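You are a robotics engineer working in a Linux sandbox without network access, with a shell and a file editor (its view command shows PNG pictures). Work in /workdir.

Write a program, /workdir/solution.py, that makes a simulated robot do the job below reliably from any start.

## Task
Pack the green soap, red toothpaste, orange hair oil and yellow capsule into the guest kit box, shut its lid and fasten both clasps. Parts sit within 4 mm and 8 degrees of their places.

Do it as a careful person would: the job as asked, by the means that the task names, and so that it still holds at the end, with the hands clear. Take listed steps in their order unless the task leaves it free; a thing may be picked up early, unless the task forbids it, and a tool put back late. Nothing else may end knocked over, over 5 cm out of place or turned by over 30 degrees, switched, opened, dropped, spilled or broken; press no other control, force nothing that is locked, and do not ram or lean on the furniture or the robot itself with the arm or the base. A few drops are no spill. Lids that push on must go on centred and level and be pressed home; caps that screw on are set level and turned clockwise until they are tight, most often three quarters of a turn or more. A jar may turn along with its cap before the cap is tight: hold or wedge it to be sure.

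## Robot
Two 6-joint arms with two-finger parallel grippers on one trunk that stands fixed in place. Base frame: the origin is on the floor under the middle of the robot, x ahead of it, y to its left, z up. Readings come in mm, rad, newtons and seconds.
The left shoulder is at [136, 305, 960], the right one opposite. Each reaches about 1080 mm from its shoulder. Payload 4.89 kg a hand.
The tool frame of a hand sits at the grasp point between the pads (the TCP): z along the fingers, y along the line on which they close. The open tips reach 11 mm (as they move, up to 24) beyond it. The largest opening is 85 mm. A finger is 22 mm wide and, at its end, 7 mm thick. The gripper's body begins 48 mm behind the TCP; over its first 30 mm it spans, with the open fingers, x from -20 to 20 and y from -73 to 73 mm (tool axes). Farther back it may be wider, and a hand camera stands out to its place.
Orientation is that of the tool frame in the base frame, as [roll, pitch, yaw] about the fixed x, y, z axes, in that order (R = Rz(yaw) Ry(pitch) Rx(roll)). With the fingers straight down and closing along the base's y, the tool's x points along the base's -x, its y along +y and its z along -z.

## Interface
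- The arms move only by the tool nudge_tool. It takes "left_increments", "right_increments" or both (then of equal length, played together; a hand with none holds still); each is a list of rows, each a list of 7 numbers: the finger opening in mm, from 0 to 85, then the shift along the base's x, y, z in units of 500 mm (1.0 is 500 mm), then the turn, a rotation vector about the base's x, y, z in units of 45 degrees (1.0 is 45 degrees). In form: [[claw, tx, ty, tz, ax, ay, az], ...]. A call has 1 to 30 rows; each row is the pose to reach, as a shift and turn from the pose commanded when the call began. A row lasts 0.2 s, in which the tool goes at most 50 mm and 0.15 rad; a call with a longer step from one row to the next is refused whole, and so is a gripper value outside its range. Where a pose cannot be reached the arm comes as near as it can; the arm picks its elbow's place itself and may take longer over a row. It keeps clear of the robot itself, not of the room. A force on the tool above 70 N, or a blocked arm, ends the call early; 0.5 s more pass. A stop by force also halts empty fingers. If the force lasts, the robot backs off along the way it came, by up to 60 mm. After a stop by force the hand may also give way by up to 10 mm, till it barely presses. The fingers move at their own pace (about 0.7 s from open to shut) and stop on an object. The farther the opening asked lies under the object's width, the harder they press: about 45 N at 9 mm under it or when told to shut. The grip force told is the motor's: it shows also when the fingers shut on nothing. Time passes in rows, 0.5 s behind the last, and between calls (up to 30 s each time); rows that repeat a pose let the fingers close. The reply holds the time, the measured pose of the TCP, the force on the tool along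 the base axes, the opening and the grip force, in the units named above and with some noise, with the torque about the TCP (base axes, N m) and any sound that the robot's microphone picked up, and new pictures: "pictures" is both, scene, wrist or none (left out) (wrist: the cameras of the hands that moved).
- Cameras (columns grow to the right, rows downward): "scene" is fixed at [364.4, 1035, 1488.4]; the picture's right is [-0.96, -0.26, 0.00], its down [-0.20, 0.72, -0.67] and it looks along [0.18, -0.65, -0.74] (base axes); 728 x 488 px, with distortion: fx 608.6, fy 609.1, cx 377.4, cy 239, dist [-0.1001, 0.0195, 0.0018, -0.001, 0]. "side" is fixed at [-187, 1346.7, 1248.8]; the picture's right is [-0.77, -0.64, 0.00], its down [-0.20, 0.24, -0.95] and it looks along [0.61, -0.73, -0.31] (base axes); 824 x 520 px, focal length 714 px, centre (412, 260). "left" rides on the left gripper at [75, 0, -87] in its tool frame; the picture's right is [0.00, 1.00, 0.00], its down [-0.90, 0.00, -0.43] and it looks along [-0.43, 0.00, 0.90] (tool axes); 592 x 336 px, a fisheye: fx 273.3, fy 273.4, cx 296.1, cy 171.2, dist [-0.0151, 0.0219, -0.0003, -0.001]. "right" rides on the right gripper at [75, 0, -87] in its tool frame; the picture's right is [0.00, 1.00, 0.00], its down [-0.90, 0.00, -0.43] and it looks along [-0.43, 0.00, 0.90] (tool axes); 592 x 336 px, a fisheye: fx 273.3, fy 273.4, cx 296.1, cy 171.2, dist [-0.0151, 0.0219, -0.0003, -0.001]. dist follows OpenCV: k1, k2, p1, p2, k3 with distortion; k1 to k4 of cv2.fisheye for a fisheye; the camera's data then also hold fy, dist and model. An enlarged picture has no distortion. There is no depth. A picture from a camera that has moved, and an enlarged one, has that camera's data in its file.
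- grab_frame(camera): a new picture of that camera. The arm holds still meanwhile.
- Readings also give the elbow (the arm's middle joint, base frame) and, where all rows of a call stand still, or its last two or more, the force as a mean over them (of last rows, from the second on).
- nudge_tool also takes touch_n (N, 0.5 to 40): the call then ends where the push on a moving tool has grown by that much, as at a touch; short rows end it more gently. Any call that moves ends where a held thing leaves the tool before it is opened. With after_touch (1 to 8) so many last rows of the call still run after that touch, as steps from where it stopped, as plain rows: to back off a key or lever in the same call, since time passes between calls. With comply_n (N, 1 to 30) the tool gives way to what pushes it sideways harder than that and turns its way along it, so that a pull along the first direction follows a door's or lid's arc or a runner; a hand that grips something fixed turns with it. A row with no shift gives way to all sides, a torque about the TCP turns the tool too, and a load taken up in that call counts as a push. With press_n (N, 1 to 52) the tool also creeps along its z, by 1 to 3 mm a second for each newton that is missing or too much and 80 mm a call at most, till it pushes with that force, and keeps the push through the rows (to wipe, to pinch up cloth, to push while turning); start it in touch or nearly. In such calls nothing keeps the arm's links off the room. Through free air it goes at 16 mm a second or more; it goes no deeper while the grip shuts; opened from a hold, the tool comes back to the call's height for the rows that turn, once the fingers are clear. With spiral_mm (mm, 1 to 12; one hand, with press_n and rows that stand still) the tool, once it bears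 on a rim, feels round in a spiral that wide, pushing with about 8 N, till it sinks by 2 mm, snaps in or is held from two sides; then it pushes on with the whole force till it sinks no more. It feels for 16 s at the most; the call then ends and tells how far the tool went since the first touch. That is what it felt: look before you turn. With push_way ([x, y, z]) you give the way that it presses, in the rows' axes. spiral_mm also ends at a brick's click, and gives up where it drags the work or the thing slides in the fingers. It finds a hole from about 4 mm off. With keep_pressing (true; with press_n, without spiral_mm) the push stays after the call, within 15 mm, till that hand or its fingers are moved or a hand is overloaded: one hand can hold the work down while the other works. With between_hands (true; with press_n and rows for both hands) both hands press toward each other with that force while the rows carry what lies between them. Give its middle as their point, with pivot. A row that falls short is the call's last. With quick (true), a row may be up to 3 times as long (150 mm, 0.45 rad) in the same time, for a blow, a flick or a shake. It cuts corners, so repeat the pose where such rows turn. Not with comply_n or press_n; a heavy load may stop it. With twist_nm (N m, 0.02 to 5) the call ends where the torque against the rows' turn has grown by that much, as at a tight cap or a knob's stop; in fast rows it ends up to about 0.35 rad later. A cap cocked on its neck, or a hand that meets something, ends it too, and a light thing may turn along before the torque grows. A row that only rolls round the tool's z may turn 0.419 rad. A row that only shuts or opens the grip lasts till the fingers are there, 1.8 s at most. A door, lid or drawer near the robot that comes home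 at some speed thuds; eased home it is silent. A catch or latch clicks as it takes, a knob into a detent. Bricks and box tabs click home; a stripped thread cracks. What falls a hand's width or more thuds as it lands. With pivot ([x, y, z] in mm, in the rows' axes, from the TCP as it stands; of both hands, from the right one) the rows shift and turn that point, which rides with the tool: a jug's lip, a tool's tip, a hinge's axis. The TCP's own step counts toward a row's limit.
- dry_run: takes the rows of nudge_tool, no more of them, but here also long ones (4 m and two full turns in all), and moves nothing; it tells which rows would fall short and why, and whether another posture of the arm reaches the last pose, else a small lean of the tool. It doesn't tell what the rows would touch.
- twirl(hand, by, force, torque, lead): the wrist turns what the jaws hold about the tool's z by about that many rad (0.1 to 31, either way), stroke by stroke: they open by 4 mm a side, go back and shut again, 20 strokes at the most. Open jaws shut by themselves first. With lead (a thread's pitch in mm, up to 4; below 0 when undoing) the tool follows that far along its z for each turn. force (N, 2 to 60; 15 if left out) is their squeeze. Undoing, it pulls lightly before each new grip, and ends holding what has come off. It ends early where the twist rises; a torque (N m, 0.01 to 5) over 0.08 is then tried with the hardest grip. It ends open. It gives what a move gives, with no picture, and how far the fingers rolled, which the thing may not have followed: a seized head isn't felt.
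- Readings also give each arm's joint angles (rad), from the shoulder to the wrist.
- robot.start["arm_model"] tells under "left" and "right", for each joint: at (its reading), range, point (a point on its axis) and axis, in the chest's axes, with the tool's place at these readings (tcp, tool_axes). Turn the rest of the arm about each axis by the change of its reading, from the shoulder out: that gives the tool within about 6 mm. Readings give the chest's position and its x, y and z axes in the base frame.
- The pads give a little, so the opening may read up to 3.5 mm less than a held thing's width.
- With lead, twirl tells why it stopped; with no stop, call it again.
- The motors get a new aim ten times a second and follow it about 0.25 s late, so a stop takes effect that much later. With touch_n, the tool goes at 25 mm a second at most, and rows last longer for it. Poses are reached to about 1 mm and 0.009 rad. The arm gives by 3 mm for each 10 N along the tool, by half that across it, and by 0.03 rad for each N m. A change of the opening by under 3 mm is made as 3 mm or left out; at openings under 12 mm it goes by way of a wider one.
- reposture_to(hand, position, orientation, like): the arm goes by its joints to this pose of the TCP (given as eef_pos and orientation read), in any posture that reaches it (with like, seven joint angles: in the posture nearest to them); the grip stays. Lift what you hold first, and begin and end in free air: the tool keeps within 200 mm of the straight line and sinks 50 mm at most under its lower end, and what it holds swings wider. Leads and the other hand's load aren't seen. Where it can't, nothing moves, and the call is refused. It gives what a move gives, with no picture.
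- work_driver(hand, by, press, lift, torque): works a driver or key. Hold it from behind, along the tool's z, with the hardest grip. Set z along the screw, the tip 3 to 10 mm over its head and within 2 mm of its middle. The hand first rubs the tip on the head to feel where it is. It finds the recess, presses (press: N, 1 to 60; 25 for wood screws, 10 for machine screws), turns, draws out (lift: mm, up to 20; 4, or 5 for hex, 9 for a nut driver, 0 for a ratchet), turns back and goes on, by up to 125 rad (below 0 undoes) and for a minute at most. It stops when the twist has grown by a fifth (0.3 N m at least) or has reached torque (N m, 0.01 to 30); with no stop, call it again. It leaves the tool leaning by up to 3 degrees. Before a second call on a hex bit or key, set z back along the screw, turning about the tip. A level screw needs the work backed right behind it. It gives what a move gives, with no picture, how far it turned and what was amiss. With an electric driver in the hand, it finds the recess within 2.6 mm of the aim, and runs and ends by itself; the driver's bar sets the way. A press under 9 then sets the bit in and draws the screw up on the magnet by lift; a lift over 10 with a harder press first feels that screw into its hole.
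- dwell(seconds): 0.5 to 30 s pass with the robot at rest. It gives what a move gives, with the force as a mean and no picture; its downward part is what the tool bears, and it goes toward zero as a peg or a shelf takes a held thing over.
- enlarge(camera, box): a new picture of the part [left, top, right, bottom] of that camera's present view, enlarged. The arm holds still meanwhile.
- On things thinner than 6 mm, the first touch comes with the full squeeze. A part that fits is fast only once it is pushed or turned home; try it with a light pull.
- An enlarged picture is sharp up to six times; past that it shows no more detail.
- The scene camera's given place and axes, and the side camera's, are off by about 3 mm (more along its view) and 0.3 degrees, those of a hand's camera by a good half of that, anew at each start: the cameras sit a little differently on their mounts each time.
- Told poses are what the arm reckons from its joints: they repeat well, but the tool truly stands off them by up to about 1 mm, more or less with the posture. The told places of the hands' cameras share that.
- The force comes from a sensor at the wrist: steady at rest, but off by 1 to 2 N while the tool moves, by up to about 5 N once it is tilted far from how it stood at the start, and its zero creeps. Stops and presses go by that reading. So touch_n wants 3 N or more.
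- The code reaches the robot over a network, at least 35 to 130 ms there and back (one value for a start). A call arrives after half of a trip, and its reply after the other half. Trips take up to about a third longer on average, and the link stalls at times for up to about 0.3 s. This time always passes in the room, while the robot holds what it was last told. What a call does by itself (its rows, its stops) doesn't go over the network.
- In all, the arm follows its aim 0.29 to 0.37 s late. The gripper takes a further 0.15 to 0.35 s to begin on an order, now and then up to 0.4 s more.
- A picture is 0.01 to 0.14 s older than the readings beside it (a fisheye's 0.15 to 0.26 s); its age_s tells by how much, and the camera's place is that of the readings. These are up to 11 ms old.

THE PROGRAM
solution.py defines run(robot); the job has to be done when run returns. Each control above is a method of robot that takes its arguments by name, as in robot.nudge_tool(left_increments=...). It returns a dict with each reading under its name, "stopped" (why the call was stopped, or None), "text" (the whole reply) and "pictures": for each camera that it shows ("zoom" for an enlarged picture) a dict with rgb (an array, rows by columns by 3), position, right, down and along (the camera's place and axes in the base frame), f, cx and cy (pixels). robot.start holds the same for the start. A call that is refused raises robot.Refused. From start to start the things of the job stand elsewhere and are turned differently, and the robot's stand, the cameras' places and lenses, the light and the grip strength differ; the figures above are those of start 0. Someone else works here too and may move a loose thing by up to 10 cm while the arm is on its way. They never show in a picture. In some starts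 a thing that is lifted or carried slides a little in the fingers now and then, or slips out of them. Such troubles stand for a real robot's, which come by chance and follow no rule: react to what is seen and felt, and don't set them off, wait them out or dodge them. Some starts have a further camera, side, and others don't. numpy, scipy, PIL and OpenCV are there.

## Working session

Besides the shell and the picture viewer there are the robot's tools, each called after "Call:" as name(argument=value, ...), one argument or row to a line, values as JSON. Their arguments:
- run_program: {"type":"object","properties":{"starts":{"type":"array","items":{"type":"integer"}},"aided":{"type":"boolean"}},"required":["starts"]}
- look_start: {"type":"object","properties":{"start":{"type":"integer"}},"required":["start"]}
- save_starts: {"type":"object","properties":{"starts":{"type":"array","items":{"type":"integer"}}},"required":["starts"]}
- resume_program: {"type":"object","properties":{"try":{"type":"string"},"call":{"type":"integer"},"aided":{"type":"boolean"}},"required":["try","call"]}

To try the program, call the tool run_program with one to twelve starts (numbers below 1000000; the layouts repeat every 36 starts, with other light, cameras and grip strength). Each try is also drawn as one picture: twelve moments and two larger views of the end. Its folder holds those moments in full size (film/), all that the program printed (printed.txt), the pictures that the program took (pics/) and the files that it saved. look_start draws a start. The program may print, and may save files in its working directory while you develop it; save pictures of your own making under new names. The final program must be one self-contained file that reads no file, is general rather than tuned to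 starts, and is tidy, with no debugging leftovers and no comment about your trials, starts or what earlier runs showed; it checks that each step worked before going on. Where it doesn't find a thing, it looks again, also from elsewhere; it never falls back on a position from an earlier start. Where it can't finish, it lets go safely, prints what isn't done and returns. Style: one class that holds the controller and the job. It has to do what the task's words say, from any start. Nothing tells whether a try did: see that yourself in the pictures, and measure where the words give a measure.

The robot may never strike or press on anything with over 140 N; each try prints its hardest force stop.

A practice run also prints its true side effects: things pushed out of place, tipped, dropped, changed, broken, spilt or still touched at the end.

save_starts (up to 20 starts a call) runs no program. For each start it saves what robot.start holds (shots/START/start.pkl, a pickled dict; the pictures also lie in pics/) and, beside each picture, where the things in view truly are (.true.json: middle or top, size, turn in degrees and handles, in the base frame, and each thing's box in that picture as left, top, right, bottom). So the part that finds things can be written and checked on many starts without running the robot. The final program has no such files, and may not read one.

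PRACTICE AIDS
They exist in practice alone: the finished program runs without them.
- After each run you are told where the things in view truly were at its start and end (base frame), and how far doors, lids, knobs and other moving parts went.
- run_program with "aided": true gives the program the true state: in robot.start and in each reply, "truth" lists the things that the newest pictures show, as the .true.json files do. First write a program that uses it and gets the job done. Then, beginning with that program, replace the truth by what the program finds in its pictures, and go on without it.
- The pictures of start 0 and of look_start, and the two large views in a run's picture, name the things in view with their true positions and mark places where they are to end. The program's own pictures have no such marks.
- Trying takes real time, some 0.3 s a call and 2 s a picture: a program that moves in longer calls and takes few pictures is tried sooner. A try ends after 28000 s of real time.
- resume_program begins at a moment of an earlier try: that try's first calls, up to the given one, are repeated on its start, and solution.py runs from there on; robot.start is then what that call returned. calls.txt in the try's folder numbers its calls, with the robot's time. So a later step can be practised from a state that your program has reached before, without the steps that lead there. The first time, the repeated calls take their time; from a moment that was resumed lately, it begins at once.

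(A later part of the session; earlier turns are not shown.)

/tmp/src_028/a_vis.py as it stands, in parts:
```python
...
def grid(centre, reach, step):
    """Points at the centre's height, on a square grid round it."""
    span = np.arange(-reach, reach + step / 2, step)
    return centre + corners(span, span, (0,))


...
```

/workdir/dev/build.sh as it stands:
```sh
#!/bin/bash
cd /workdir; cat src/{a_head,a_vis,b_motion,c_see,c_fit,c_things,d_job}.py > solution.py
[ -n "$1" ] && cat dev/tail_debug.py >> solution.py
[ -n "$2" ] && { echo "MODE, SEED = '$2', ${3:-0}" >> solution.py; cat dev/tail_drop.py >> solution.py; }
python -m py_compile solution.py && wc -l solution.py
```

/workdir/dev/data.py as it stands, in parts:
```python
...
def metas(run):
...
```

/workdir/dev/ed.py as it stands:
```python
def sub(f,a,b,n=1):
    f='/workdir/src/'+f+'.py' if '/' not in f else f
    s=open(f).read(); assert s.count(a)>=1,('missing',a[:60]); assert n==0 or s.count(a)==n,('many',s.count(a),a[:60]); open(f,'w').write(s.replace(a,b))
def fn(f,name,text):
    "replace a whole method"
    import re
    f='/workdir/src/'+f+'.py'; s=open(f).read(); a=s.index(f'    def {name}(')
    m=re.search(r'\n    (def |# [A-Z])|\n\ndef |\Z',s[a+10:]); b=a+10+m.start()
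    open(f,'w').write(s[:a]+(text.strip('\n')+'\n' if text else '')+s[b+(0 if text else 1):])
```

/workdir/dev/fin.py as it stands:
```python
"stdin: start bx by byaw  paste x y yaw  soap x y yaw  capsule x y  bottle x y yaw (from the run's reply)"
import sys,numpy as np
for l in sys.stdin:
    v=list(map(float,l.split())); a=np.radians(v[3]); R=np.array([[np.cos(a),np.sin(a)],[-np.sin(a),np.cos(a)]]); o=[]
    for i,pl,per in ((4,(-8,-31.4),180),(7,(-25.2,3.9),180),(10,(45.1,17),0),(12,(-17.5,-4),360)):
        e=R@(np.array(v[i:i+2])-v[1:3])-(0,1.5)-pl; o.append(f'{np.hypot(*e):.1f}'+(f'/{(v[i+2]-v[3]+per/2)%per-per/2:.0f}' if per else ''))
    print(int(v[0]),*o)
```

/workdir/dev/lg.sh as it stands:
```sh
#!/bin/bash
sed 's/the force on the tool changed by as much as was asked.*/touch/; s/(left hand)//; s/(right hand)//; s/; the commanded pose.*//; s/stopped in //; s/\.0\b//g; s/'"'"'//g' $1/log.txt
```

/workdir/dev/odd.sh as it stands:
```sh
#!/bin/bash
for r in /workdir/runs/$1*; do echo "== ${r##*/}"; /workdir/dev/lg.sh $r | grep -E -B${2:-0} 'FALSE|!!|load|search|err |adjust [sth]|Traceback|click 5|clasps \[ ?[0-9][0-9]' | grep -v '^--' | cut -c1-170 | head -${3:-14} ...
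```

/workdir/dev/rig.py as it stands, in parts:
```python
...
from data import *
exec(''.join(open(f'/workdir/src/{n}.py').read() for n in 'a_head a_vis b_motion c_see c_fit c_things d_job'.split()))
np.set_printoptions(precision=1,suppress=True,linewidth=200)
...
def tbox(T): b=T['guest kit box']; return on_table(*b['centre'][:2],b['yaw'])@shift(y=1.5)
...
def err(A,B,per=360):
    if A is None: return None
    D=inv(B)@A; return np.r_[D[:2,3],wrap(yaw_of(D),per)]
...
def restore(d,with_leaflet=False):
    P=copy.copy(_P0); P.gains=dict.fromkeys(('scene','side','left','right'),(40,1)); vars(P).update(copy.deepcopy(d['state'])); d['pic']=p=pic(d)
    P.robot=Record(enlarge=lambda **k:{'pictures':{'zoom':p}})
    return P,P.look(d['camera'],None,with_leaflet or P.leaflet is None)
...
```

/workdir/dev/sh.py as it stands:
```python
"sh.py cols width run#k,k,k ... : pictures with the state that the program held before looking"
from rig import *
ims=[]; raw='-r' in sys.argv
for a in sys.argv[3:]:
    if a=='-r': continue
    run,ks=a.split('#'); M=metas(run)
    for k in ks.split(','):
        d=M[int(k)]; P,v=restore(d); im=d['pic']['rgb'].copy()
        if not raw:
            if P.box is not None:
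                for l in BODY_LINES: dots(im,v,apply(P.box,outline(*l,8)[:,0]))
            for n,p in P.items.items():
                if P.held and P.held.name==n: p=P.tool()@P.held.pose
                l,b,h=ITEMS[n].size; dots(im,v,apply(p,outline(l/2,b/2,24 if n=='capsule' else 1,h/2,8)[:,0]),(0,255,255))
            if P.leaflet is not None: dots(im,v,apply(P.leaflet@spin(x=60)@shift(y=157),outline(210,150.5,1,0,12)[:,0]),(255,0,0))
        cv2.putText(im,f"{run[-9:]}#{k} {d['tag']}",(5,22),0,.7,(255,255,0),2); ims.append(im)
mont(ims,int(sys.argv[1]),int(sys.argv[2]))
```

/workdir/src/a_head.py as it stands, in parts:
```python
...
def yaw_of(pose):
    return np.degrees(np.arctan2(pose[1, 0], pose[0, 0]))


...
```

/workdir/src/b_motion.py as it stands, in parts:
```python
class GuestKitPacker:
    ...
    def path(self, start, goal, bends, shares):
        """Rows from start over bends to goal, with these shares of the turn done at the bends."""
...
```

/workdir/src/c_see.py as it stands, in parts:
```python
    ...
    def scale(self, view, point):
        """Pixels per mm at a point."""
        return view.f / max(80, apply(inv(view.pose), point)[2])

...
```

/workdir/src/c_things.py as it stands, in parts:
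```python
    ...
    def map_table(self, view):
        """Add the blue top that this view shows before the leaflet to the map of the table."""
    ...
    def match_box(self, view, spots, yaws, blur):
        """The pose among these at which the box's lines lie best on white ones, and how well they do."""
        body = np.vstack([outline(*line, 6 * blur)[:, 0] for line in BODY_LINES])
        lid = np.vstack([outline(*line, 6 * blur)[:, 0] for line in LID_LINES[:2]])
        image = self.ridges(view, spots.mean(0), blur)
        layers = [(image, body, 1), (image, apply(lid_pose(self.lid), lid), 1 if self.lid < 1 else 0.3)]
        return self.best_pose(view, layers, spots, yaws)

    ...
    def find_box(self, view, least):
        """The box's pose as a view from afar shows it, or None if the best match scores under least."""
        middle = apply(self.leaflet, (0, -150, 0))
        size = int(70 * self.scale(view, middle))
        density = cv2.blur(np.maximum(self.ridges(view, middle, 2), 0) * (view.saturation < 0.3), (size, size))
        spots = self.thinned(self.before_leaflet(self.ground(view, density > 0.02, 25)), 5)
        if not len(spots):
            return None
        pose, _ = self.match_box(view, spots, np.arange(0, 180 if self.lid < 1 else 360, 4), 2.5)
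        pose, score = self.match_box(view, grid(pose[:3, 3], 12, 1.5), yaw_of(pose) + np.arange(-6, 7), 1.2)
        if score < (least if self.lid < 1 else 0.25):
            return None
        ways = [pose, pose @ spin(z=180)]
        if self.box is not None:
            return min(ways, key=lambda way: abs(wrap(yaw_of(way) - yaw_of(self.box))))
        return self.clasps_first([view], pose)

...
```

```bash
cd /workdir && python dev/fin.py <<'E'
488054 685 122 26 690 91 -154 659 116 26 718 159 670 112 26
388444 512 -21 26 517 -51 26 487 -28 -154 545 16 499 -31 26
61439 609 9 -26 589 -15 154 589 25 155 656 5 592 14 -26
462066 350 -439 -69 320 -441 -69 346 -413 111 383 -474 342 -423 -70
525420 508 450 -16 492 424 -16 486 461 -15 557 455 490 451 -16
231802 665 157 -99 636 169 -99 674 182 -99 675 110 664 175 -99
207882 622 -585 -106 596 -568 74 634 -561 74 628 -633 625 -567 -106
347209 667 -5 -11 654 -33 169 644 5 -12 715 4 650 -4 -11
112841 662 -70 -169 664 -38 11 689 -69 -168 622 -96 678 -63 -169
427476 691 91 -87 661 98 -88 693 117 -88 711 46 687 108 -88
391495 449 -580 -165 450 -549 -165 475 -579 -165 411 -610 465 -573 -165
747447 714 -8 62 737 -29 -117 698 -28 62 718 40 709 -25 62
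E
dev/odd.sh 031 | grep -v 'w 12\.\|w 30$\|w 13' | cut -c1-170 | head -50
```

```text
488054 1.1/0 1.0/0 0.8 0.4/0
388444 1.0/0 0.8/0 0.8 1.6/0
61439 0.7/0 0.3/1 1.9 0.5/0
462066 1.5/0 0.5/0 0.6 0.8/-1
525420 0.5/0 1.4/1 0.7 1.5/0
231802 0.9/0 1.0/0 1.3 1.3/0
207882 1.2/0 1.3/0 0.8 0.8/0
347209 0.6/0 0.7/-1 0.6 0.7/0
112841 1.1/0 1.9/1 1.1 1.4/0
427476 0.6/-1 2.1/-1 1.2 0.7/-1
391495 1.0/0 0.4/0 0.9 0.3/0
747447 0.4/1 0.7/0 1.0 1.1/0
== 031_start112841
     37.5 err [ 0.6 -0.3  1.5] F [ 1.5  1.2 -0.1] w 65.3
     180.5 err [ -0.3   0.6 -20.3] F [ 0.3  0.1 -0.7] w 44.9 row 3 : touch
     182.9 err [ 0.2 -0.4 -0.7] F [-0.4  0.   1. ] w 44.9 row 7 : touch
     263.7 err [-0.5 -0.1 -0.5] F [ 4.3  2.9 -3.1] w 29.9
== 031_start207882
     138.3 err [ -0.1  -0.4 -19.1] F [-0.1 -0.4 -0.9] w 44.8 row 3 : touch
  #26 see_item FALSE
     230.3 err [ 0.  -0.1  2.4] F [-1.4 -0.1 -0.9] w 30.1
== 031_start231802
     88 err [ 0.2  0.1 -1.6] F [0.3 0.3 3.4] w 40.7
     89.9 err [-0.3  0.1  1.8] F [ 0.1  0.5 -0.4] w 49.6
     144.2 err [0.  0.2 1.6] F [0.7 1.2 0.5] w 48.1
     205.1 err [ 0.1  0.2 -4.4] F [0.8 0.7 0.3] w 27.4 row 2 : touch
     206.3 err [ 0.2  0.2 -4.4] F [0.2 0.4 0.9] w 27.4 row 2 : touch
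     207.7 err [-0.   0.2 -4.5] F [0.7 1.4 0.4] w 27.4 row 3 : touch
== 031_start347209
== 031_start388444
     218 err [ 0.1 -1.3  1.5] F [-0.7  1.3 -0.6] w 30.1
== 031_start391495
     129 err [-0.2  0.2 -0.9] F [ 0.2 -0.3  0.4] w 40.9 row 5 : touch
== 031_start427476
== 031_start462066
     172.1 err [ 0.5 -0.3 -0.4] F [0.2 0.7 0.2] w 40 row 5 : touch
     214.4 err [ 0.3 -0.3 -0.3] F [0.1 0.5 0. ] w 44.8 row 5 : touch
     357.1 err [-0.2  0.1 -3. ] F [-3.3  2.8 25.3] w 63.6 heard: click
== 031_start488054
     134.4 err [-0.1 -0.3 -4.3] F [-0.2  0.5  0.7] w 43.7 row 5 : touch
     135.6 err [-0.1 -0.3 -4.2] F [-0.2  0.4  1.8] w 43.7 row 2 : touch
     136.9 err [-0.1 -0.2 -4.2] F [0.1 0.5 0.6] w 43.7 row 3 : touch
     218.7 err [-0.1 -0.7  1.5] F [-1.2  0.9 -0.2] w 30.3
== 031_start525420
     166.6 err [ 0.4 -0.1 -0.9] F [-0.1  0.2  0.8] w 45.3 row 5 : touch
     269.1 err [ 0.1 -1.1  1.7] F [-0.6 -0.6  0. ] w 29.9
== 031_start61439
     42.4 err [ 0.5 -0.  -3.8] F [0.2 0.1 0.1] w 20.7 row 11 : touch
     43.5 err [-0.2 -0.  -3.7] F [0.1 0.6 0.6] w 20.7 row 2 : touch
     109 err [ 0.3  0.  -2.2] F [-0.5 -0.1  0.7] w 40.8 row 5 : touch
     109.9 err [ 0.1  0.1 -2.2] F [-0.5  0.7  4.2] w 40.8
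     113.6 err [ 0.  -0.2  2.3] F [ 0.1 -0.6 -0.3] w 50.3
     153.8 err [-0.2  0.8 -4.9] F [ 0.7 -0.4  0.4] w 43.5 row 5 : touch
     155 err [-0.2  0.4 -4.8] F [ 0.4 -0.1  0.5] w 43.5 row 2 : touch
     156.2 err [-0.1  0.5 -5. ] F [ 0.4 -0.2  0.9] w 43.5 row 3 : touch
adjust soap l t 162
     230.9 err [-0.4 -0.2 -4. ] F [-0.2  0.7  0.7] w 27.2 row 2 : touch
     232.1 err [-0.4 -0.1 -3.9] F [-0.1 -0.3  1. ] w 27.2 row 2 : touch
     233.3 err [-0.4  0.1 -4. ] F [-0.7 -0.3  0.9] w 27.2 row 2 : touch
== 031_start747447
```

```bash
cd /workdir && cat runs/0{17,18,19,2[0-9],3[0-9]}_*/log.txt 2>/dev/null | grep '^     click' | awk '{c[$2]++; if($3>m[$2])m[$2]=$3} END{for(k in c)print k,c[k],m[k]}'; cat runs/0{17,18,19,2[0-9],3[0-9]}_*/log.txt 2>/dev/null | grep -c '^fasten'; grep -l 'click 55' runs/*/log.txt; cat runs/0{19,26,27,28,30,31}_*/printed.txt | sort | uniq -c; cd dev; export OMP_NUM_THREADS=1; cat t17.py
```

```text
59.0 4 7
55.0 2 
63.0 164 26
171
runs/017_start108/log.txt
      1 Not done: packing the capsule, packing the soap, packing the toothpaste, packing the hair oil, shutting the lid, fastening the clasps.
      1 Stopped: open_lid failed 10 times.
     70 The guest kit is packed and fastened.
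      1 fill: stopped in row 18 (left hand): the held thing left the tool; the commanded pose is now the measured one
      1 fill: the hand met something on its way down
      1 fill: the toothpaste does not go into its place
     10 open_lid: the views of the box do not agree
"survey replay: t17.py RUNGLOB"
from rig import *
for r in sorted(glob.glob('/workdir/runs/'+sys.argv[1])):
    M=metas(r)
    if len(M)<9 or M[0]['tag']!='overviews': continue
    P,v=restore(M[0]); S=[]; b=P.best_pose; P.best_pose=lambda *a:(S.append(b(*a)),S[-1])[1]; P.find_leaflet(v); ref=M[8]['state']
    o=f"{r[-10:]} leaf {err(P.leaflet,ref['leaflet'])} {S[-1][1]:.1f} n{len(S)//2}"
    P,v=restore(M[1]); b=P.best_pose; P.best_pose=lambda *a:(S.append(b(*a)),S[-1])[1]; P.map_table(v)
    e=err(P.find_box(v,.42),ref['box']); o+=f" box {None if e is None else round(norm(e))} {S[-1][1]:.2f}"
    for n in ITEMS: e=err(P.find_item(v,n),ref['items'][n],PER[n]); o+=f" {n[0]} {None if e is None else round(norm(e))} {S[-1][1]:.2f}"
    print(o)
```

```bash
cd /workdir && grep -l "does not go" runs/0{19,26,27}_*/printed.txt; cat dev/br.sh; grep -v 'swing\|click\|fasten' runs/027_start695429/log.txt | cut -c1-150 | sed -n 12,75p
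```

```text
runs/019_start43231/printed.txt
#!/bin/bash
# brief log from the first pack on: br.sh RUN first last
/workdir/dev/lg.sh /workdir/runs/$1 | sed -n '/^pack /,$p' | grep -vE '^(let_go|review|survey [lr]|search_item|relocate|put_aside|slide_item)|survey leaflet' | awk '/ examine /{ if ($0 !~ / T /) {p=$0; next} else {sub(/.*examine /,""); f=$1; sub(/.* T /,""); print p, "flat", f, "T", $0; next} } {print}' | sed 's/  */ /g; s/\[ /[/g' | cut -c1-170 | sed -n "${2:-1},${3:-50}p"
  #14 box [624.9 -16.2] -168 lid 124.0
pack capsule l t 117
  #18 box [624.7 -15.9] -168 lid 125.0 c[-15.4  -9.9   0.    0. ]
adjust capsule l t 148
  #20 box [624.4 -16.3] -168 lid 124.5 c[ 0.7  0.1  0.  -0. ]
pack soap l t 168
  #23 box [624.8 -16.8] -168 lid 125.0 s[-0.1 -0.9  0.  -0.1]
pack toothpaste l t 197
  #24 see_item FALSE
     216.1 err [  0.6 -37.   -0.4] F [ 0.3 -0.4  0.6] w 17.7 stopped in row 18 (left hand): the held thing left the tool; the commanded pose is now th
  !! travel stopped in row 18 (left hand): the held thing left the tool; the commanded pose is now the measured one # 25
let_go l t 216
review l t 220
survey l t 220
  #26 survey leaflet [824. -52.] -137
  #27 box [625.1 -16.9] -168 lid 124.5
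search_item toothpaste l t 230
  #29 examine 0.97 [ -20.7 -109.8   11.2] -9 tilt 2
  #29 examine 0.97 [ -20.7 -109.8   11.2] -9 tilt 2
  #29 examine 0.86 [ -20.5 -110.     9.5] -9 tilt 0
pack toothpaste l t 244
  #32 box [624.9 -17. ] -168 lid 124.5 t[ 0.2  0.6  0.  -0.2]
pack hair oil l t 270
  #33 see_item FALSE
  #36 box [625.7 -16.7] -168 lid 124.5 h[-0.7 -0.3  0.   0.7]
  #38 box [624.3 -15.9] -168 lid 66.5
  #40 box [625.  -17.1] -168 lid 0.0
  #43 box [624.1 -15.9] -168 lid 0.0
  #44 clasps [-1.  0. -1.] [None, None]
  #45 clasps [1. 1. 1.] [None, None]
slide_box l t 391
  #46 box [659.2 -74.7] -168 lid 0.0
```

```bash
cd /workdir/dev; export OMP_NUM_THREADS=1; python t17.py '03[01]*' | cut -c1-140
```

```text
(no output)
```

```bash
cd /workdir/dev; export OMP_NUM_THREADS=1; sed -i "s/M\[0\]\['tag'\]!='overviews'/not M[0]['tag'].startswith('overview')/" t17.py; python t17.py '03[01]*' | sed 's/  */ /g' | cut -c1-140
```

```text
tart232388 leaf [-0.6 1.2 0.4] 4.9 n1 box 31 0.54 c 0 1.00 s 0 0.98 t 0 0.99 h 0 0.73
tart250299 leaf [ 2. -2.7 -0.3] 4.8 n1 box 1 0.74 c 0 1.00 s 0 0.98 t 0 0.95 h 0 0.77
tart268250 leaf [ 0.4 -0.9 -0.6] 5.0 n1 box 6 0.71 c 0 1.00 s 0 0.99 t 0 1.00 h 0 0.99
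tart270647 leaf [0. 0. 0.] 4.2 n1 box None 0.35 c 0 1.00 s 0 0.99 t 0 0.97 h 0 0.99
tart277570 leaf [-0.2 -2.5 0.5] 5.0 n1 box 5 0.65 c 0 1.00 s 0 0.97 t 0 0.98 h 0 0.95
tart377263 leaf [-5.4 5.7 0.9] 4.9 n1 box 6 0.74 c 0 1.00 s 0 0.96 t 0 0.99 h 0 0.90
tart405985 leaf [ 0.7 1.2 -0.1] 4.7 n1 box 3 0.68 c 0 1.00 s 0 1.00 t 0 1.00 h 0 0.82
tart672114 leaf [ 0.4 5.9 -0.1] 4.6 n1 box 6 0.67 c 0 1.00 s 0 0.99 t 0 0.98 h 0 0.95
tart686871 leaf [ 0.5 -1. -0.6] 4.5 n1 box 180 0.46 c 0 1.00 s 0 0.98 t 0 0.99 h 0 0.80
tart774136 leaf [ 5.4 7.1 -0.6] 4.5 n1 box 9 0.84 c 0 1.00 s 0 0.99 t 0 1.00 h 0 0.85
tart835605 leaf [-3.1 3.5 0.2] 4.8 n1 box 3 0.77 c 0 1.00 s 0 0.97 t 0 0.96 h 0 0.99
tart850701 leaf [-0.3 -3. -0.1] 4.9 n1 box 4 0.81 c 0 1.00 s 0 0.95 t 0 0.96 h 0 0.96
tart112841 leaf [-0.7 2.7 -0.2] 4.7 n1 box 4 0.79 c 0 1.00 s 0 0.99 t 0 0.98 h 0 0.98
tart207882 leaf [ 6.1 13.5 -1.3] 4.6 n1 box 12 0.62 c 0 1.00 s 0 0.99 t 0 0.98 h 0 0.90
tart231802 leaf [ 2.2 14.5 0.1] 4.9 n1 box 14 0.79 c 0 1.00 s 0 0.95 t 0 0.91 h 0 0.99
tart347209 leaf [3.1 0.1 0.3] 4.5 n1 box 3 0.69 c 0 1.00 s 0 0.99 t 0 0.84 h 0 0.94
tart388444 leaf [-2.9 7.1 -0.5] 5.0 n1 box 7 0.74 c 0 1.00 s 0 0.99 t 0 1.00 h 0 0.93
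tart391495 leaf [ 1.2 3.5 -0.1] 4.7 n1 box 5 0.86 c 0 1.00 s 0 0.99 t 0 1.00 h 0 0.99
tart427476 leaf [-5.6 -5.8 0.1] 4.9 n1 box 5 0.67 c 0 1.00 s 0 0.97 t 0 0.99 h 0 0.97
tart462066 leaf [ 4.5 -9.4 0. ] 4.9 n1 box 11 1.00 c 0 1.00 s 0 0.99 t 0 0.95 h 0 0.86
tart488054 leaf [2.9 3.1 0.2] 5.0 n1 box 3 0.64 c 0 1.00 s 0 0.99 t 0 0.95 h 0 1.00
tart525420 leaf [-1.3 2.1 -0.1] 4.9 n1 box 3 0.79 c 0 1.00 s 0 0.98 t 0 1.00 h 0 0.99
start61439 leaf [ 2.2 0.6 -0.1] 5.0 n1 box 1 0.70 c 0 1.00 s 0 0.99 t 0 1.00 h 0 0.95
tart747447 leaf [-5.2 1.3 0.8] 4.7 n1 box 8 0.66 c 0 1.00 s 0 0.96 t 0 0.96 h 0 0.99
```

```bash
cd /workdir/dev; python - <<'E'
from rig import *
for r in ('030_start270647','030_start232388'):
    print(r,[(d['tag'],d['camera']) for d in metas(r)[:12]])
E
python sh.py 3 520 '030_start270647#1,2' '030_start232388#1' -r
```

```text
030_start270647 [('overview', 'scene'), ('overview', 'scene'), ('overview', 'side'), ('view_box', 'left'), ('calibrate', 'left'), ('view_box', 'left'), ('calibrate', 'left'), ('view_box', 'left'), ('calibrate', 'left'), ('see_item', 'left'), ('see_item', 'left'), ('see_box', 'left')]
030_start232388 [('overview', 'scene'), ('overview', 'scene'), ('view_box', 'left'), ('calibrate', 'left'), ('view_box', 'left'), ('calibrate', 'left'), ('view_box', 'left'), ('calibrate', 'left'), ('view_box', 'left'), ('see_box', 'left'), ('view_box', 'left'), ('see_box', 'left')]
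```

View /workdir/dev/a.png

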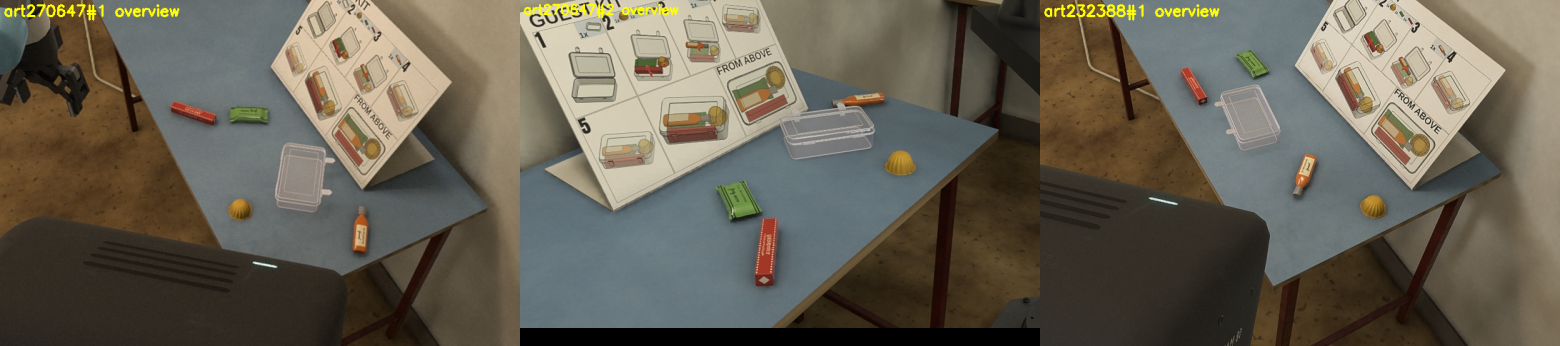

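```bash
cd /workdir/dev; cat > t21.py <<'E'
from rig import *
for r in sorted(glob.glob('/workdir/runs/'+sys.argv[1])):
    M=metas(r)
    if len(M)<12 or not M[0]['tag'].startswith('overview') or M[1]['camera']!='scene': continue
    ref=M[10]['state']
    if not ref['mount_error']: continue
    P,v=restore(M[1]); S=[]; b=P.best_pose; P.best_pose=lambda *a:(S.append(b(*a)+(len(a[2]),)),S[-1][:2])[1]; P.map_table(v); P.box=None; P.lid=0
    P.find_box(v,0); got=S[:]
    near,score=P.match_box(v,grid(ref['box'][:3,3],18,1.5),yaw_of(ref['box'])+np.arange(-3,4),1.2)
    best=max(got[1:],key=lambda g:g[1]); e=err(best[0],ref['box'],180)
    if best[1]<.55 or score>best[1]+.03 or norm(e)>18: print(r[-14:],'n',got[0][2],'coarse',err(got[0][0],ref['box'],180),round(got[0][1],2),'fine',e,round(best[1],2),'true',err(near,ref['box'],180),round(score,2),'scale',round(P.scale(v,near[:3,3]),2))
E
export OMP_NUM_THREADS=1; (python t21.py '03[01]*' & python t21.py '02[67]*'; wait); python t21.py '01[89]*'
```

```text
30_start232388 n 1697 coarse [-8.7 28.9  0.3] 0.3 fine [-11.7  27.4  -0.7] 0.54 true [-4.1 25.1 -2. ] 0.27 scale 0.63
30_start270647 n 1237 coarse [36.5 10.1 -1.2] 0.18 fine [24.4 10.6  0.8] 0.35 true [7.6 9.4 0. ] 0.56 scale 0.64
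30_start672114 n 1717 coarse [ 5.   3.7 -1.3] 0.39 fine [ 5.   3.7 -0.3] 0.67 true [4.5 2.9 0. ] 0.7 scale 0.62
30_start686871 n 1370 coarse [24.1 -0.8 -0.6] 0.23 fine [12.  -0.8 -0.6] 0.46 true [ 0. -0.  0.] 0.71 scale 0.77
31_start112841 n 1933 coarse [-19.1  69.2   0.2] 0.41 fine [-22.1  69.9   0.2] 0.79 true [-18.3  -6.9   0. ] 0.19 scale 0.77
31_start391495 n 1619 coarse [ 8.2 16.9  0.3] 0.45 fine [ 5.3 17.7  0.3] 0.86 true [ 6.3 16.9  0. ] 0.83 scale 0.84
26_start738428 n 1646 coarse [  4.9 -25.2   2.1] 0.34 fine [  7.  -25.1   0.1] 0.69 true [  1.4 -25.4   0. ] 0.54 scale 0.75
26_start818064 n 1402 coarse [-1.3  0.2 -0.6] 0.28 fine [-2.8 -0.2  0.4] 0.53 true [-2.9 -0.8  0. ] 0.54 scale 0.71
26_start876385 n 2494 coarse [-17.2  -9.7   1.6] 0.38 fine [-18.3  -7.8  -0.4] 0.67 true [-17.8  -7.3   0. ] 0.68 scale 0.7
26_start941636 n 2138 coarse [-6.2 17.  -0.1] 0.44 fine [-5.1 18.  -0.1] 0.76 true [-5.6 17.9  0. ] 0.76 scale 0.61
/027_start4118 n 1496 coarse [2.9 2.1 0.9] 0.24 fine [ 3.5  3.4 -0.1] 0.47 true [4.  1.4 0. ] 0.46 scale 0.85
27_start558342 n 1282 coarse [ -4.3 -24.6  -1.3] 0.14 fine [ -4.9 -12.2  -1.3] 0.23 true [-4.3 -1.3  0. ] 0.38 scale 0.74
27_start575758 n 1505 coarse [ 6.5 19.1  0.5] 0.22 fine [6.9 5.7 0.5] 0.49 true [7.9 4.3 0. ] 0.59 scale 0.73
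27_start680480 n 1612 coarse [-11.3  35.5   0.4] 0.39 fine [-9.2 35.9 -0.6] 0.68 true [-2.6 22.1 -1. ] 0.22 scale 0.73
27_start695429 n 2302 coarse [-11.5  87.8   0.1] 0.39 fine [-11.8  86.4   0.1] 0.73 true [-8.9 -5.8  0. ] 0.21 scale 0.71
27_start902747 n 1621 coarse [12.1 35.9 -0.3] 0.42 fine [13.6 35.9  0.7] 0.79 true [13.6 13.4 -1. ] 0.26 scale 0.73
s/018_start116 n 2000 coarse [-9.5 29.8  0.3] 0.4 fine [-6.2 29.3  0.3] 0.77 true [-7.8 14.8  0. ] 0.34 scale 0.8
s/018_start118 n 1592 coarse [-6.   0.4  0.7] 0.27 fine [-8.7  2.3 -0.3] 0.51 true [-8.1  2.4  0. ] 0.52 scale 0.7
s/018_start119 n 1607 coarse [14.3 42.4 -1. ] 0.38 fine [12.8 43.9  0. ] 0.77 true [12.3 17.8 -1. ] 0.15 scale 0.71
s/018_start121 n 1638 coarse [1.  2.2 0.3] 0.27 fine [-0.1  3.2  0.3] 0.53 true [-0.2  4.2  0. ] 0.53 scale 0.73
s/018_start125 n 2261 coarse [-18.2  74.2   0.3] 0.47 fine [-19.7  74.5  -0.7] 0.85 true [-12.5 -15.8   0. ] 0.15 scale 0.69
s/018_start126 n 1206 coarse [ 0.3 -5.8 -1. ] 0.25 fine [-1.2 -6.3 -0. ] 0.47 true [-1.1 -6.6  0. ] 0.46 scale 0.74
019_start14423 n 2086 coarse [-3.5 -6.7  2.8] 0.33 fine [-3.5 -6.7 -0.2] 0.55 true [-3.3 -6.7  0. ] 0.54 scale 0.76
019_start36029 n 1691 coarse [ 3.9 -3.3 -1.1] 0.25 fine [ 2.5 -2.7  0.9] 0.51 true [ 2.2 -2.6  1. ] 0.52 scale 0.76
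019_start39630 n 1785 coarse [-1.6  1.2 -1.1] 0.33 fine [-2.2 -0.2 -0.1] 0.69 true [-3.3 -0.2  0. ] 0.72 scale 0.8
019_start43231 n 1860 coarse [ 8.6 20.2  0.3] 0.33 fine [ 6.7 19.1  0.3] 0.63 true [-8.5 19.5  0. ] 0.47 scale 0.78
/019_start7221 n 1528 coarse [ 7.7 -5.7  0.5] 0.33 fine [ 8.4 -4.4 -0.5] 0.71 true [ 8.  -4.2  0. ] 0.75 scale 0.71
```

```bash
cd /workdir && python - <<'E'
import sys; sys.path.insert(0,'dev')
from ed import *
sub('c_things','size = int(70 * self.scale(view, middle))','size = int(120 * self.scale(view, middle))')
sub('c_things','density > 0.02','density > 0.008')
E
cd dev; python - <<'E'
s=open('t21.py').read()
s=s.replace("ref=M[10]['state']\n    if not ref['mount_error']: continue","ref=[d for d in M if d['tag']=='calibrate'][0]['state']")
s=s.replace("if best[1]<.55 or score>best[1]+.03 or norm(e)>18:","NS.append(got[0][2])\n    if best[1]<.5 or score>best[1]+.05 or norm(e)>18:").replace("for r in sorted","NS=[]; t0=time.time()\nfor r in sorted")+"print(len(NS),min(NS),max(NS),(time.time()-t0)/len(NS))\n"
open('t21.py','w').write(s)
E
export OMP_NUM_THREADS=1; (python t21.py '03[01]*' & python t21.py '02[67]*'; wait); python t21.py '01[789]*'
```

```text
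24 2163 4958 1.3617577254772186
/027_start4118 n 2723 coarse [5.  3.8 0.7] 0.25 fine [ 5.6  5.1 -0.3] 0.47 true [ 5.3  4.1 -1. ] 0.48 scale 0.85
27_start558342 n 3245 coarse [-7.4 -1.7 -1.3] 0.21 fine [-6.4  0.2 -0.3] 0.38 true [-6.6  1.2 -0. ] 0.38 scale 0.74
27_start695429 n 4966 coarse [ 8.3 20.7  0.2] 0.38 fine [ 8.  19.3  0.2] 0.73 true [ 8.1 16.7 -0. ] 0.66 scale 0.68
24 2398 5722 1.4633560478687286
s/017_start113 n 3816 coarse [-2.6  4.5 -0.8] 0.23 fine [-2.6  4.5  0.2] 0.43 true [-2.7  5.3  0. ] 0.43 scale 0.77
s/018_start126 n 2658 coarse [ 1.  -1.9 -1.3] 0.25 fine [-0.4 -2.4 -0.3] 0.47 true [-1.  -1.9  0. ] 0.47 scale 0.74
31 2196 5247 1.475398871206468
```

```bash
cd /workdir/dev; cat > t22.py <<'E'
from rig import *
res={}
for r in sorted(glob.glob('/workdir/runs/'+sys.argv[1])):
    for k,d in enumerate(metas(r)):
        if k<2 or not d['tag'].startswith('overview') or d['state']['leaflet'] is None or 'guest kit box' not in d['truth']: continue
        P,v=restore(d); S=[]; b=P.best_pose; P.best_pose=lambda *a:(S.append(b(*a)+(len(a[2]),)),S[-1][:2])[1]; P.map_table(v)
        p=P.find_box(v,.3); e=None if p is None else round(norm(err(p,tbox(d['truth']),180)))
        res.setdefault((d['camera'],round(P.lid/62)),[]).append(f"{e}:{S[-1][1]:.2f}" if S else '-')
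for k in res: print(k,*res[k])
E
export OMP_NUM_THREADS=1; python t22.py '0[12]*'
```

```text
Still running in the background as job /tmp/bash_jobs.1000/cea33c711bb9 (pid 9286).
```

```bash
cd /workdir/dev; ps aux --sort=-%cpu | head -5 | cut -c1-160; free -m; python - <<'E'
from rig import *
import collections
c=collections.Counter()
for r in sorted(glob.glob('/workdir/runs/0[12]*')):
    for k,d in enumerate(metas(r)):
        if k>=2 and d['tag'].startswith('overview') and d['state']['leaflet'] is not None and 'guest kit box' in d['truth']: c[r[14:],d['camera']]+=1
print(c)
E
```

```text
USER       PID %CPU %MEM    VSZ   RSS TTY      STAT START   TIME COMMAND
root         1  0.9  0.3  66940 14196 ?        S<Ll 05:45   2:23 /process_api --firecracker-init --addr 0.0.0.0:2024 --max-ws-buffer-size 32768 --block-local-co
root       482  0.8  0.0      0     0 ?        I    05:45   1:56 [kdamond.0]
               total        used        free      shared  buff/cache   available
Mem:            3984         590        3136          13         501        3394
Swap:              0           0           0
Counter({('017_start113', 'left'): 45, ('017_start113', 'right'): 45, ('022_start141', 'scene'): 27, ('022_start141', 'side'): 23, ('017_start113', 'scene'): 18, ('021_start140', 'scene'): 18, ('022_start141', 'left'): 18, ('021_start140', 'side'): 17, ('021_start140', 'left'): 17, ('021_start140', 'right'): 17, ('023_start144', 'scene'): 16, ('021_start141', 'scene'): 15, ('017_start113', 'side'): 9, ('021_start142', 'scene'): 9, ('022_start140', 'scene'): 9, ('022_start142', 'scene'): 9, ('025_start151', 'right'): 9, ('029_start686871', 'scene'): 9, ('025_start151', 'left'): 8, ('021_start142', 'side'): 6, ('021_start143', 'scene'): 4, ('023_start140', 'scene'): 4, ('023_start142',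 'scene'): 4, ('023_start141', 'scene'): 3, ('024_start150', 'scene'): 3, ('016_start72', 'scene'): 1, ('017_start108', 'scene'): 1, ('017_start110', 'scene'): 1})
```

```bash
J=/tmp/bash_jobs.1000/cea33c711bb9; cat $J/rc $J/stdout $J/stderr; ps -o etime,time,cmd -p 9289; cd /workdir/dev; OMP_NUM_THREADS=1 python - <<'E'
from rig import *
for run in ('017_start113','022_start141','025_start151'):
  seen=set()
  for k,d in enumerate(metas(run)):
    if k>=2 and d['tag'].startswith('overview') and d['state']['leaflet'] is not None and d['camera'] not in seen:
        seen.add(d['camera']); P,v=restore(d); S=[]; b=P.best_pose; P.best_pose=lambda *a:(S.append(b(*a)+(len(a[2]),)),S[-1][:2])[1]
        t=time.process_time(); P.find_box(v,.3); print(run,d['camera'],P.lid,S and S[0][2],round(time.process_time()-t,1))
E
```

```text
    ELAPSED     TIME CMD
017_start113 scene 123.0 4088 3.3
017_start113 side 124.5 7930 6.5
017_start113 left 124.5 5677 2.8
017_start113 right 124.5 4209 2.0
022_start141 scene 123.0 4818 2.4
022_start141 side 125.5 6383 3.4
022_start141 left 125.5 6049 3.6
025_start151 right 0.0 [] 0.0
025_start151 left 0.0 [] 0.1cat: /tmp/bash_jobs.1000/cea33c711bb9/rc: No such file or directory
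```

```bash
J=/tmp/bash_jobs.1000/cea33c711bb9; python - <<E
import collections,re
for l in open('$J/stdout'):
    k,r=l.split(')'); c=collections.defaultdict(list)
    for x in r.split():
        e=x.split(':')[0]; g='unseen' if x=='-' else 'none' if e=='None' else 'ok' if int(e)<22 else 'WRONG'
        c[g].append(x)
    print(k,{g:(len(v),v[:8] if g=='WRONG' else min(x[-4:] for x in v),max(x[-4:] for x in v)) for g,v in c.items()})
E
```

```text
('scene', 2 {'ok': (116, '0.40', '0.64'), 'none': (23, '0.22', '0.22')}
('side', 2 {'ok': (32, '0.45', '0.53'), 'none': (23, '0.23', '0.24')}
('left', 2 {'ok': (53, '0.29', '0.65'), 'none': (9, '0.12', '0.13'), 'WRONG': (18, ['101:0.33', '100:0.33', '101:0.33', '101:0.33', '102:0.33', '101:0.34', '100:0.34', '101:0.34'], '0.34')}
('right', 2 {'none': (36, '0.06', '0.19'), 'unseen': (9, '-', '-'), 'ok': (17, '0.31', '0.33')}
('scene', 0 {'ok': (11, '0.71', '0.86')}
('scene', 1 {'ok': (1, '0.65', '0.65')}
('right', 0 {'ok': (4, '0.37', '0.40'), 'none': (5, '0.05', '0.21')}
('left', 0 {'unseen': (2, '-', '-'), 'none': (6, '0.03', '0.23')}
```

```bash
cd /workdir && python - <<'E'
import sys; sys.path.insert(0,'dev')
from ed import *
sub('c_see','[:8000]','[:12000]')
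E
dev/build.sh && python dev/lint.py; rm -rf /tmp/src_032; cp -r src /tmp/src_032; tail -5 solution.py; sed -n '/def fit_mount/,/def locate_box/p;/def calibrate/,/# The hand/p' solution.py
```

```text
1613 solution.py
unused __init__
undefined attrs set() uncalled {'run', '__init__'}
        print("Not done: " + ", ".join(self.undone) + "." if self.undone else "The guest kit is packed and fastened.")


def run(robot):
    GuestKitPacker(robot).run()
    def fit_mount(self, views, sightings):
        """The one pose of the box, and the error of the camera's mount, that explain its sightings in these views."""
        box, middle = sightings[-1], (0, 0, LID_TOP / 2)
        seen = [project(view, apply(inv(view.pose) @ sighting, middle)) for view, sighting in zip(views, sightings)]
        spread = np.array((9, 9, 5, 5, 5, 0.5, 7, 0.5, 0.5))

        def pose(view, state):
            return inv(nudged(view.pose, state[3:])) @ nudged(box, state[:3])

        def misses(state):
            expected = np.array([project(view, apply(pose(view, state), middle)) for view in views])
            return np.r_[state / spread, (expected - seen).ravel()]

        parts = [part for view in views for part in self.box_parts(view, partial(pose, view))]
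        result = self.fit(lambda _: parts, spread, (4, 3, 2, 1.2, 1.2), least_squares(misses, np.zeros(9)).x)
        if result.share < 0.55:
            raise RuntimeError("the views of the box do not agree")
        return nudged(box, result.state[:3]), nudged(np.eye(4), result.state[3:])

    def locate_box(self, view, reach, turn):
    def calibrate(self):
        """Learn how the hand's camera sits on its mount, from three views of the box; they also place the leaflet."""
        if self.hand in self.mount_error:
            return
        views, sightings, leaflet_views = [], [], []
        heading = self.posture(self.hand, np.array([self.box @ DOWN])).azimuth[0] + wrap(35 * self.mishaps, 90)
        for turn, height in ((0, 230), (90, 130), (-90, 160)):
            views.append(self.view_box(heading + turn, height))
            sightings.append(self.box)
            foot = apply(self.leaflet, corners((-220, 0, 220), (-20, 60), (0, 100)))
            leaflet_views.append(self.look(self.hand, foot, with_leaflet=True))
        box, error = self.fit_mount(views, sightings)
        for view in views + leaflet_views:
            view.pose = view.pose @ error
        self.box = box if self.mount_error else self.clasps_first(views, box)
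        self.mount_error[self.hand] = error
        self.fit_leaflet(leaflet_views, (22, 14, 8, 5))

    # The hand's poses at the box, in its frame; each function gives the ways to choose from
```

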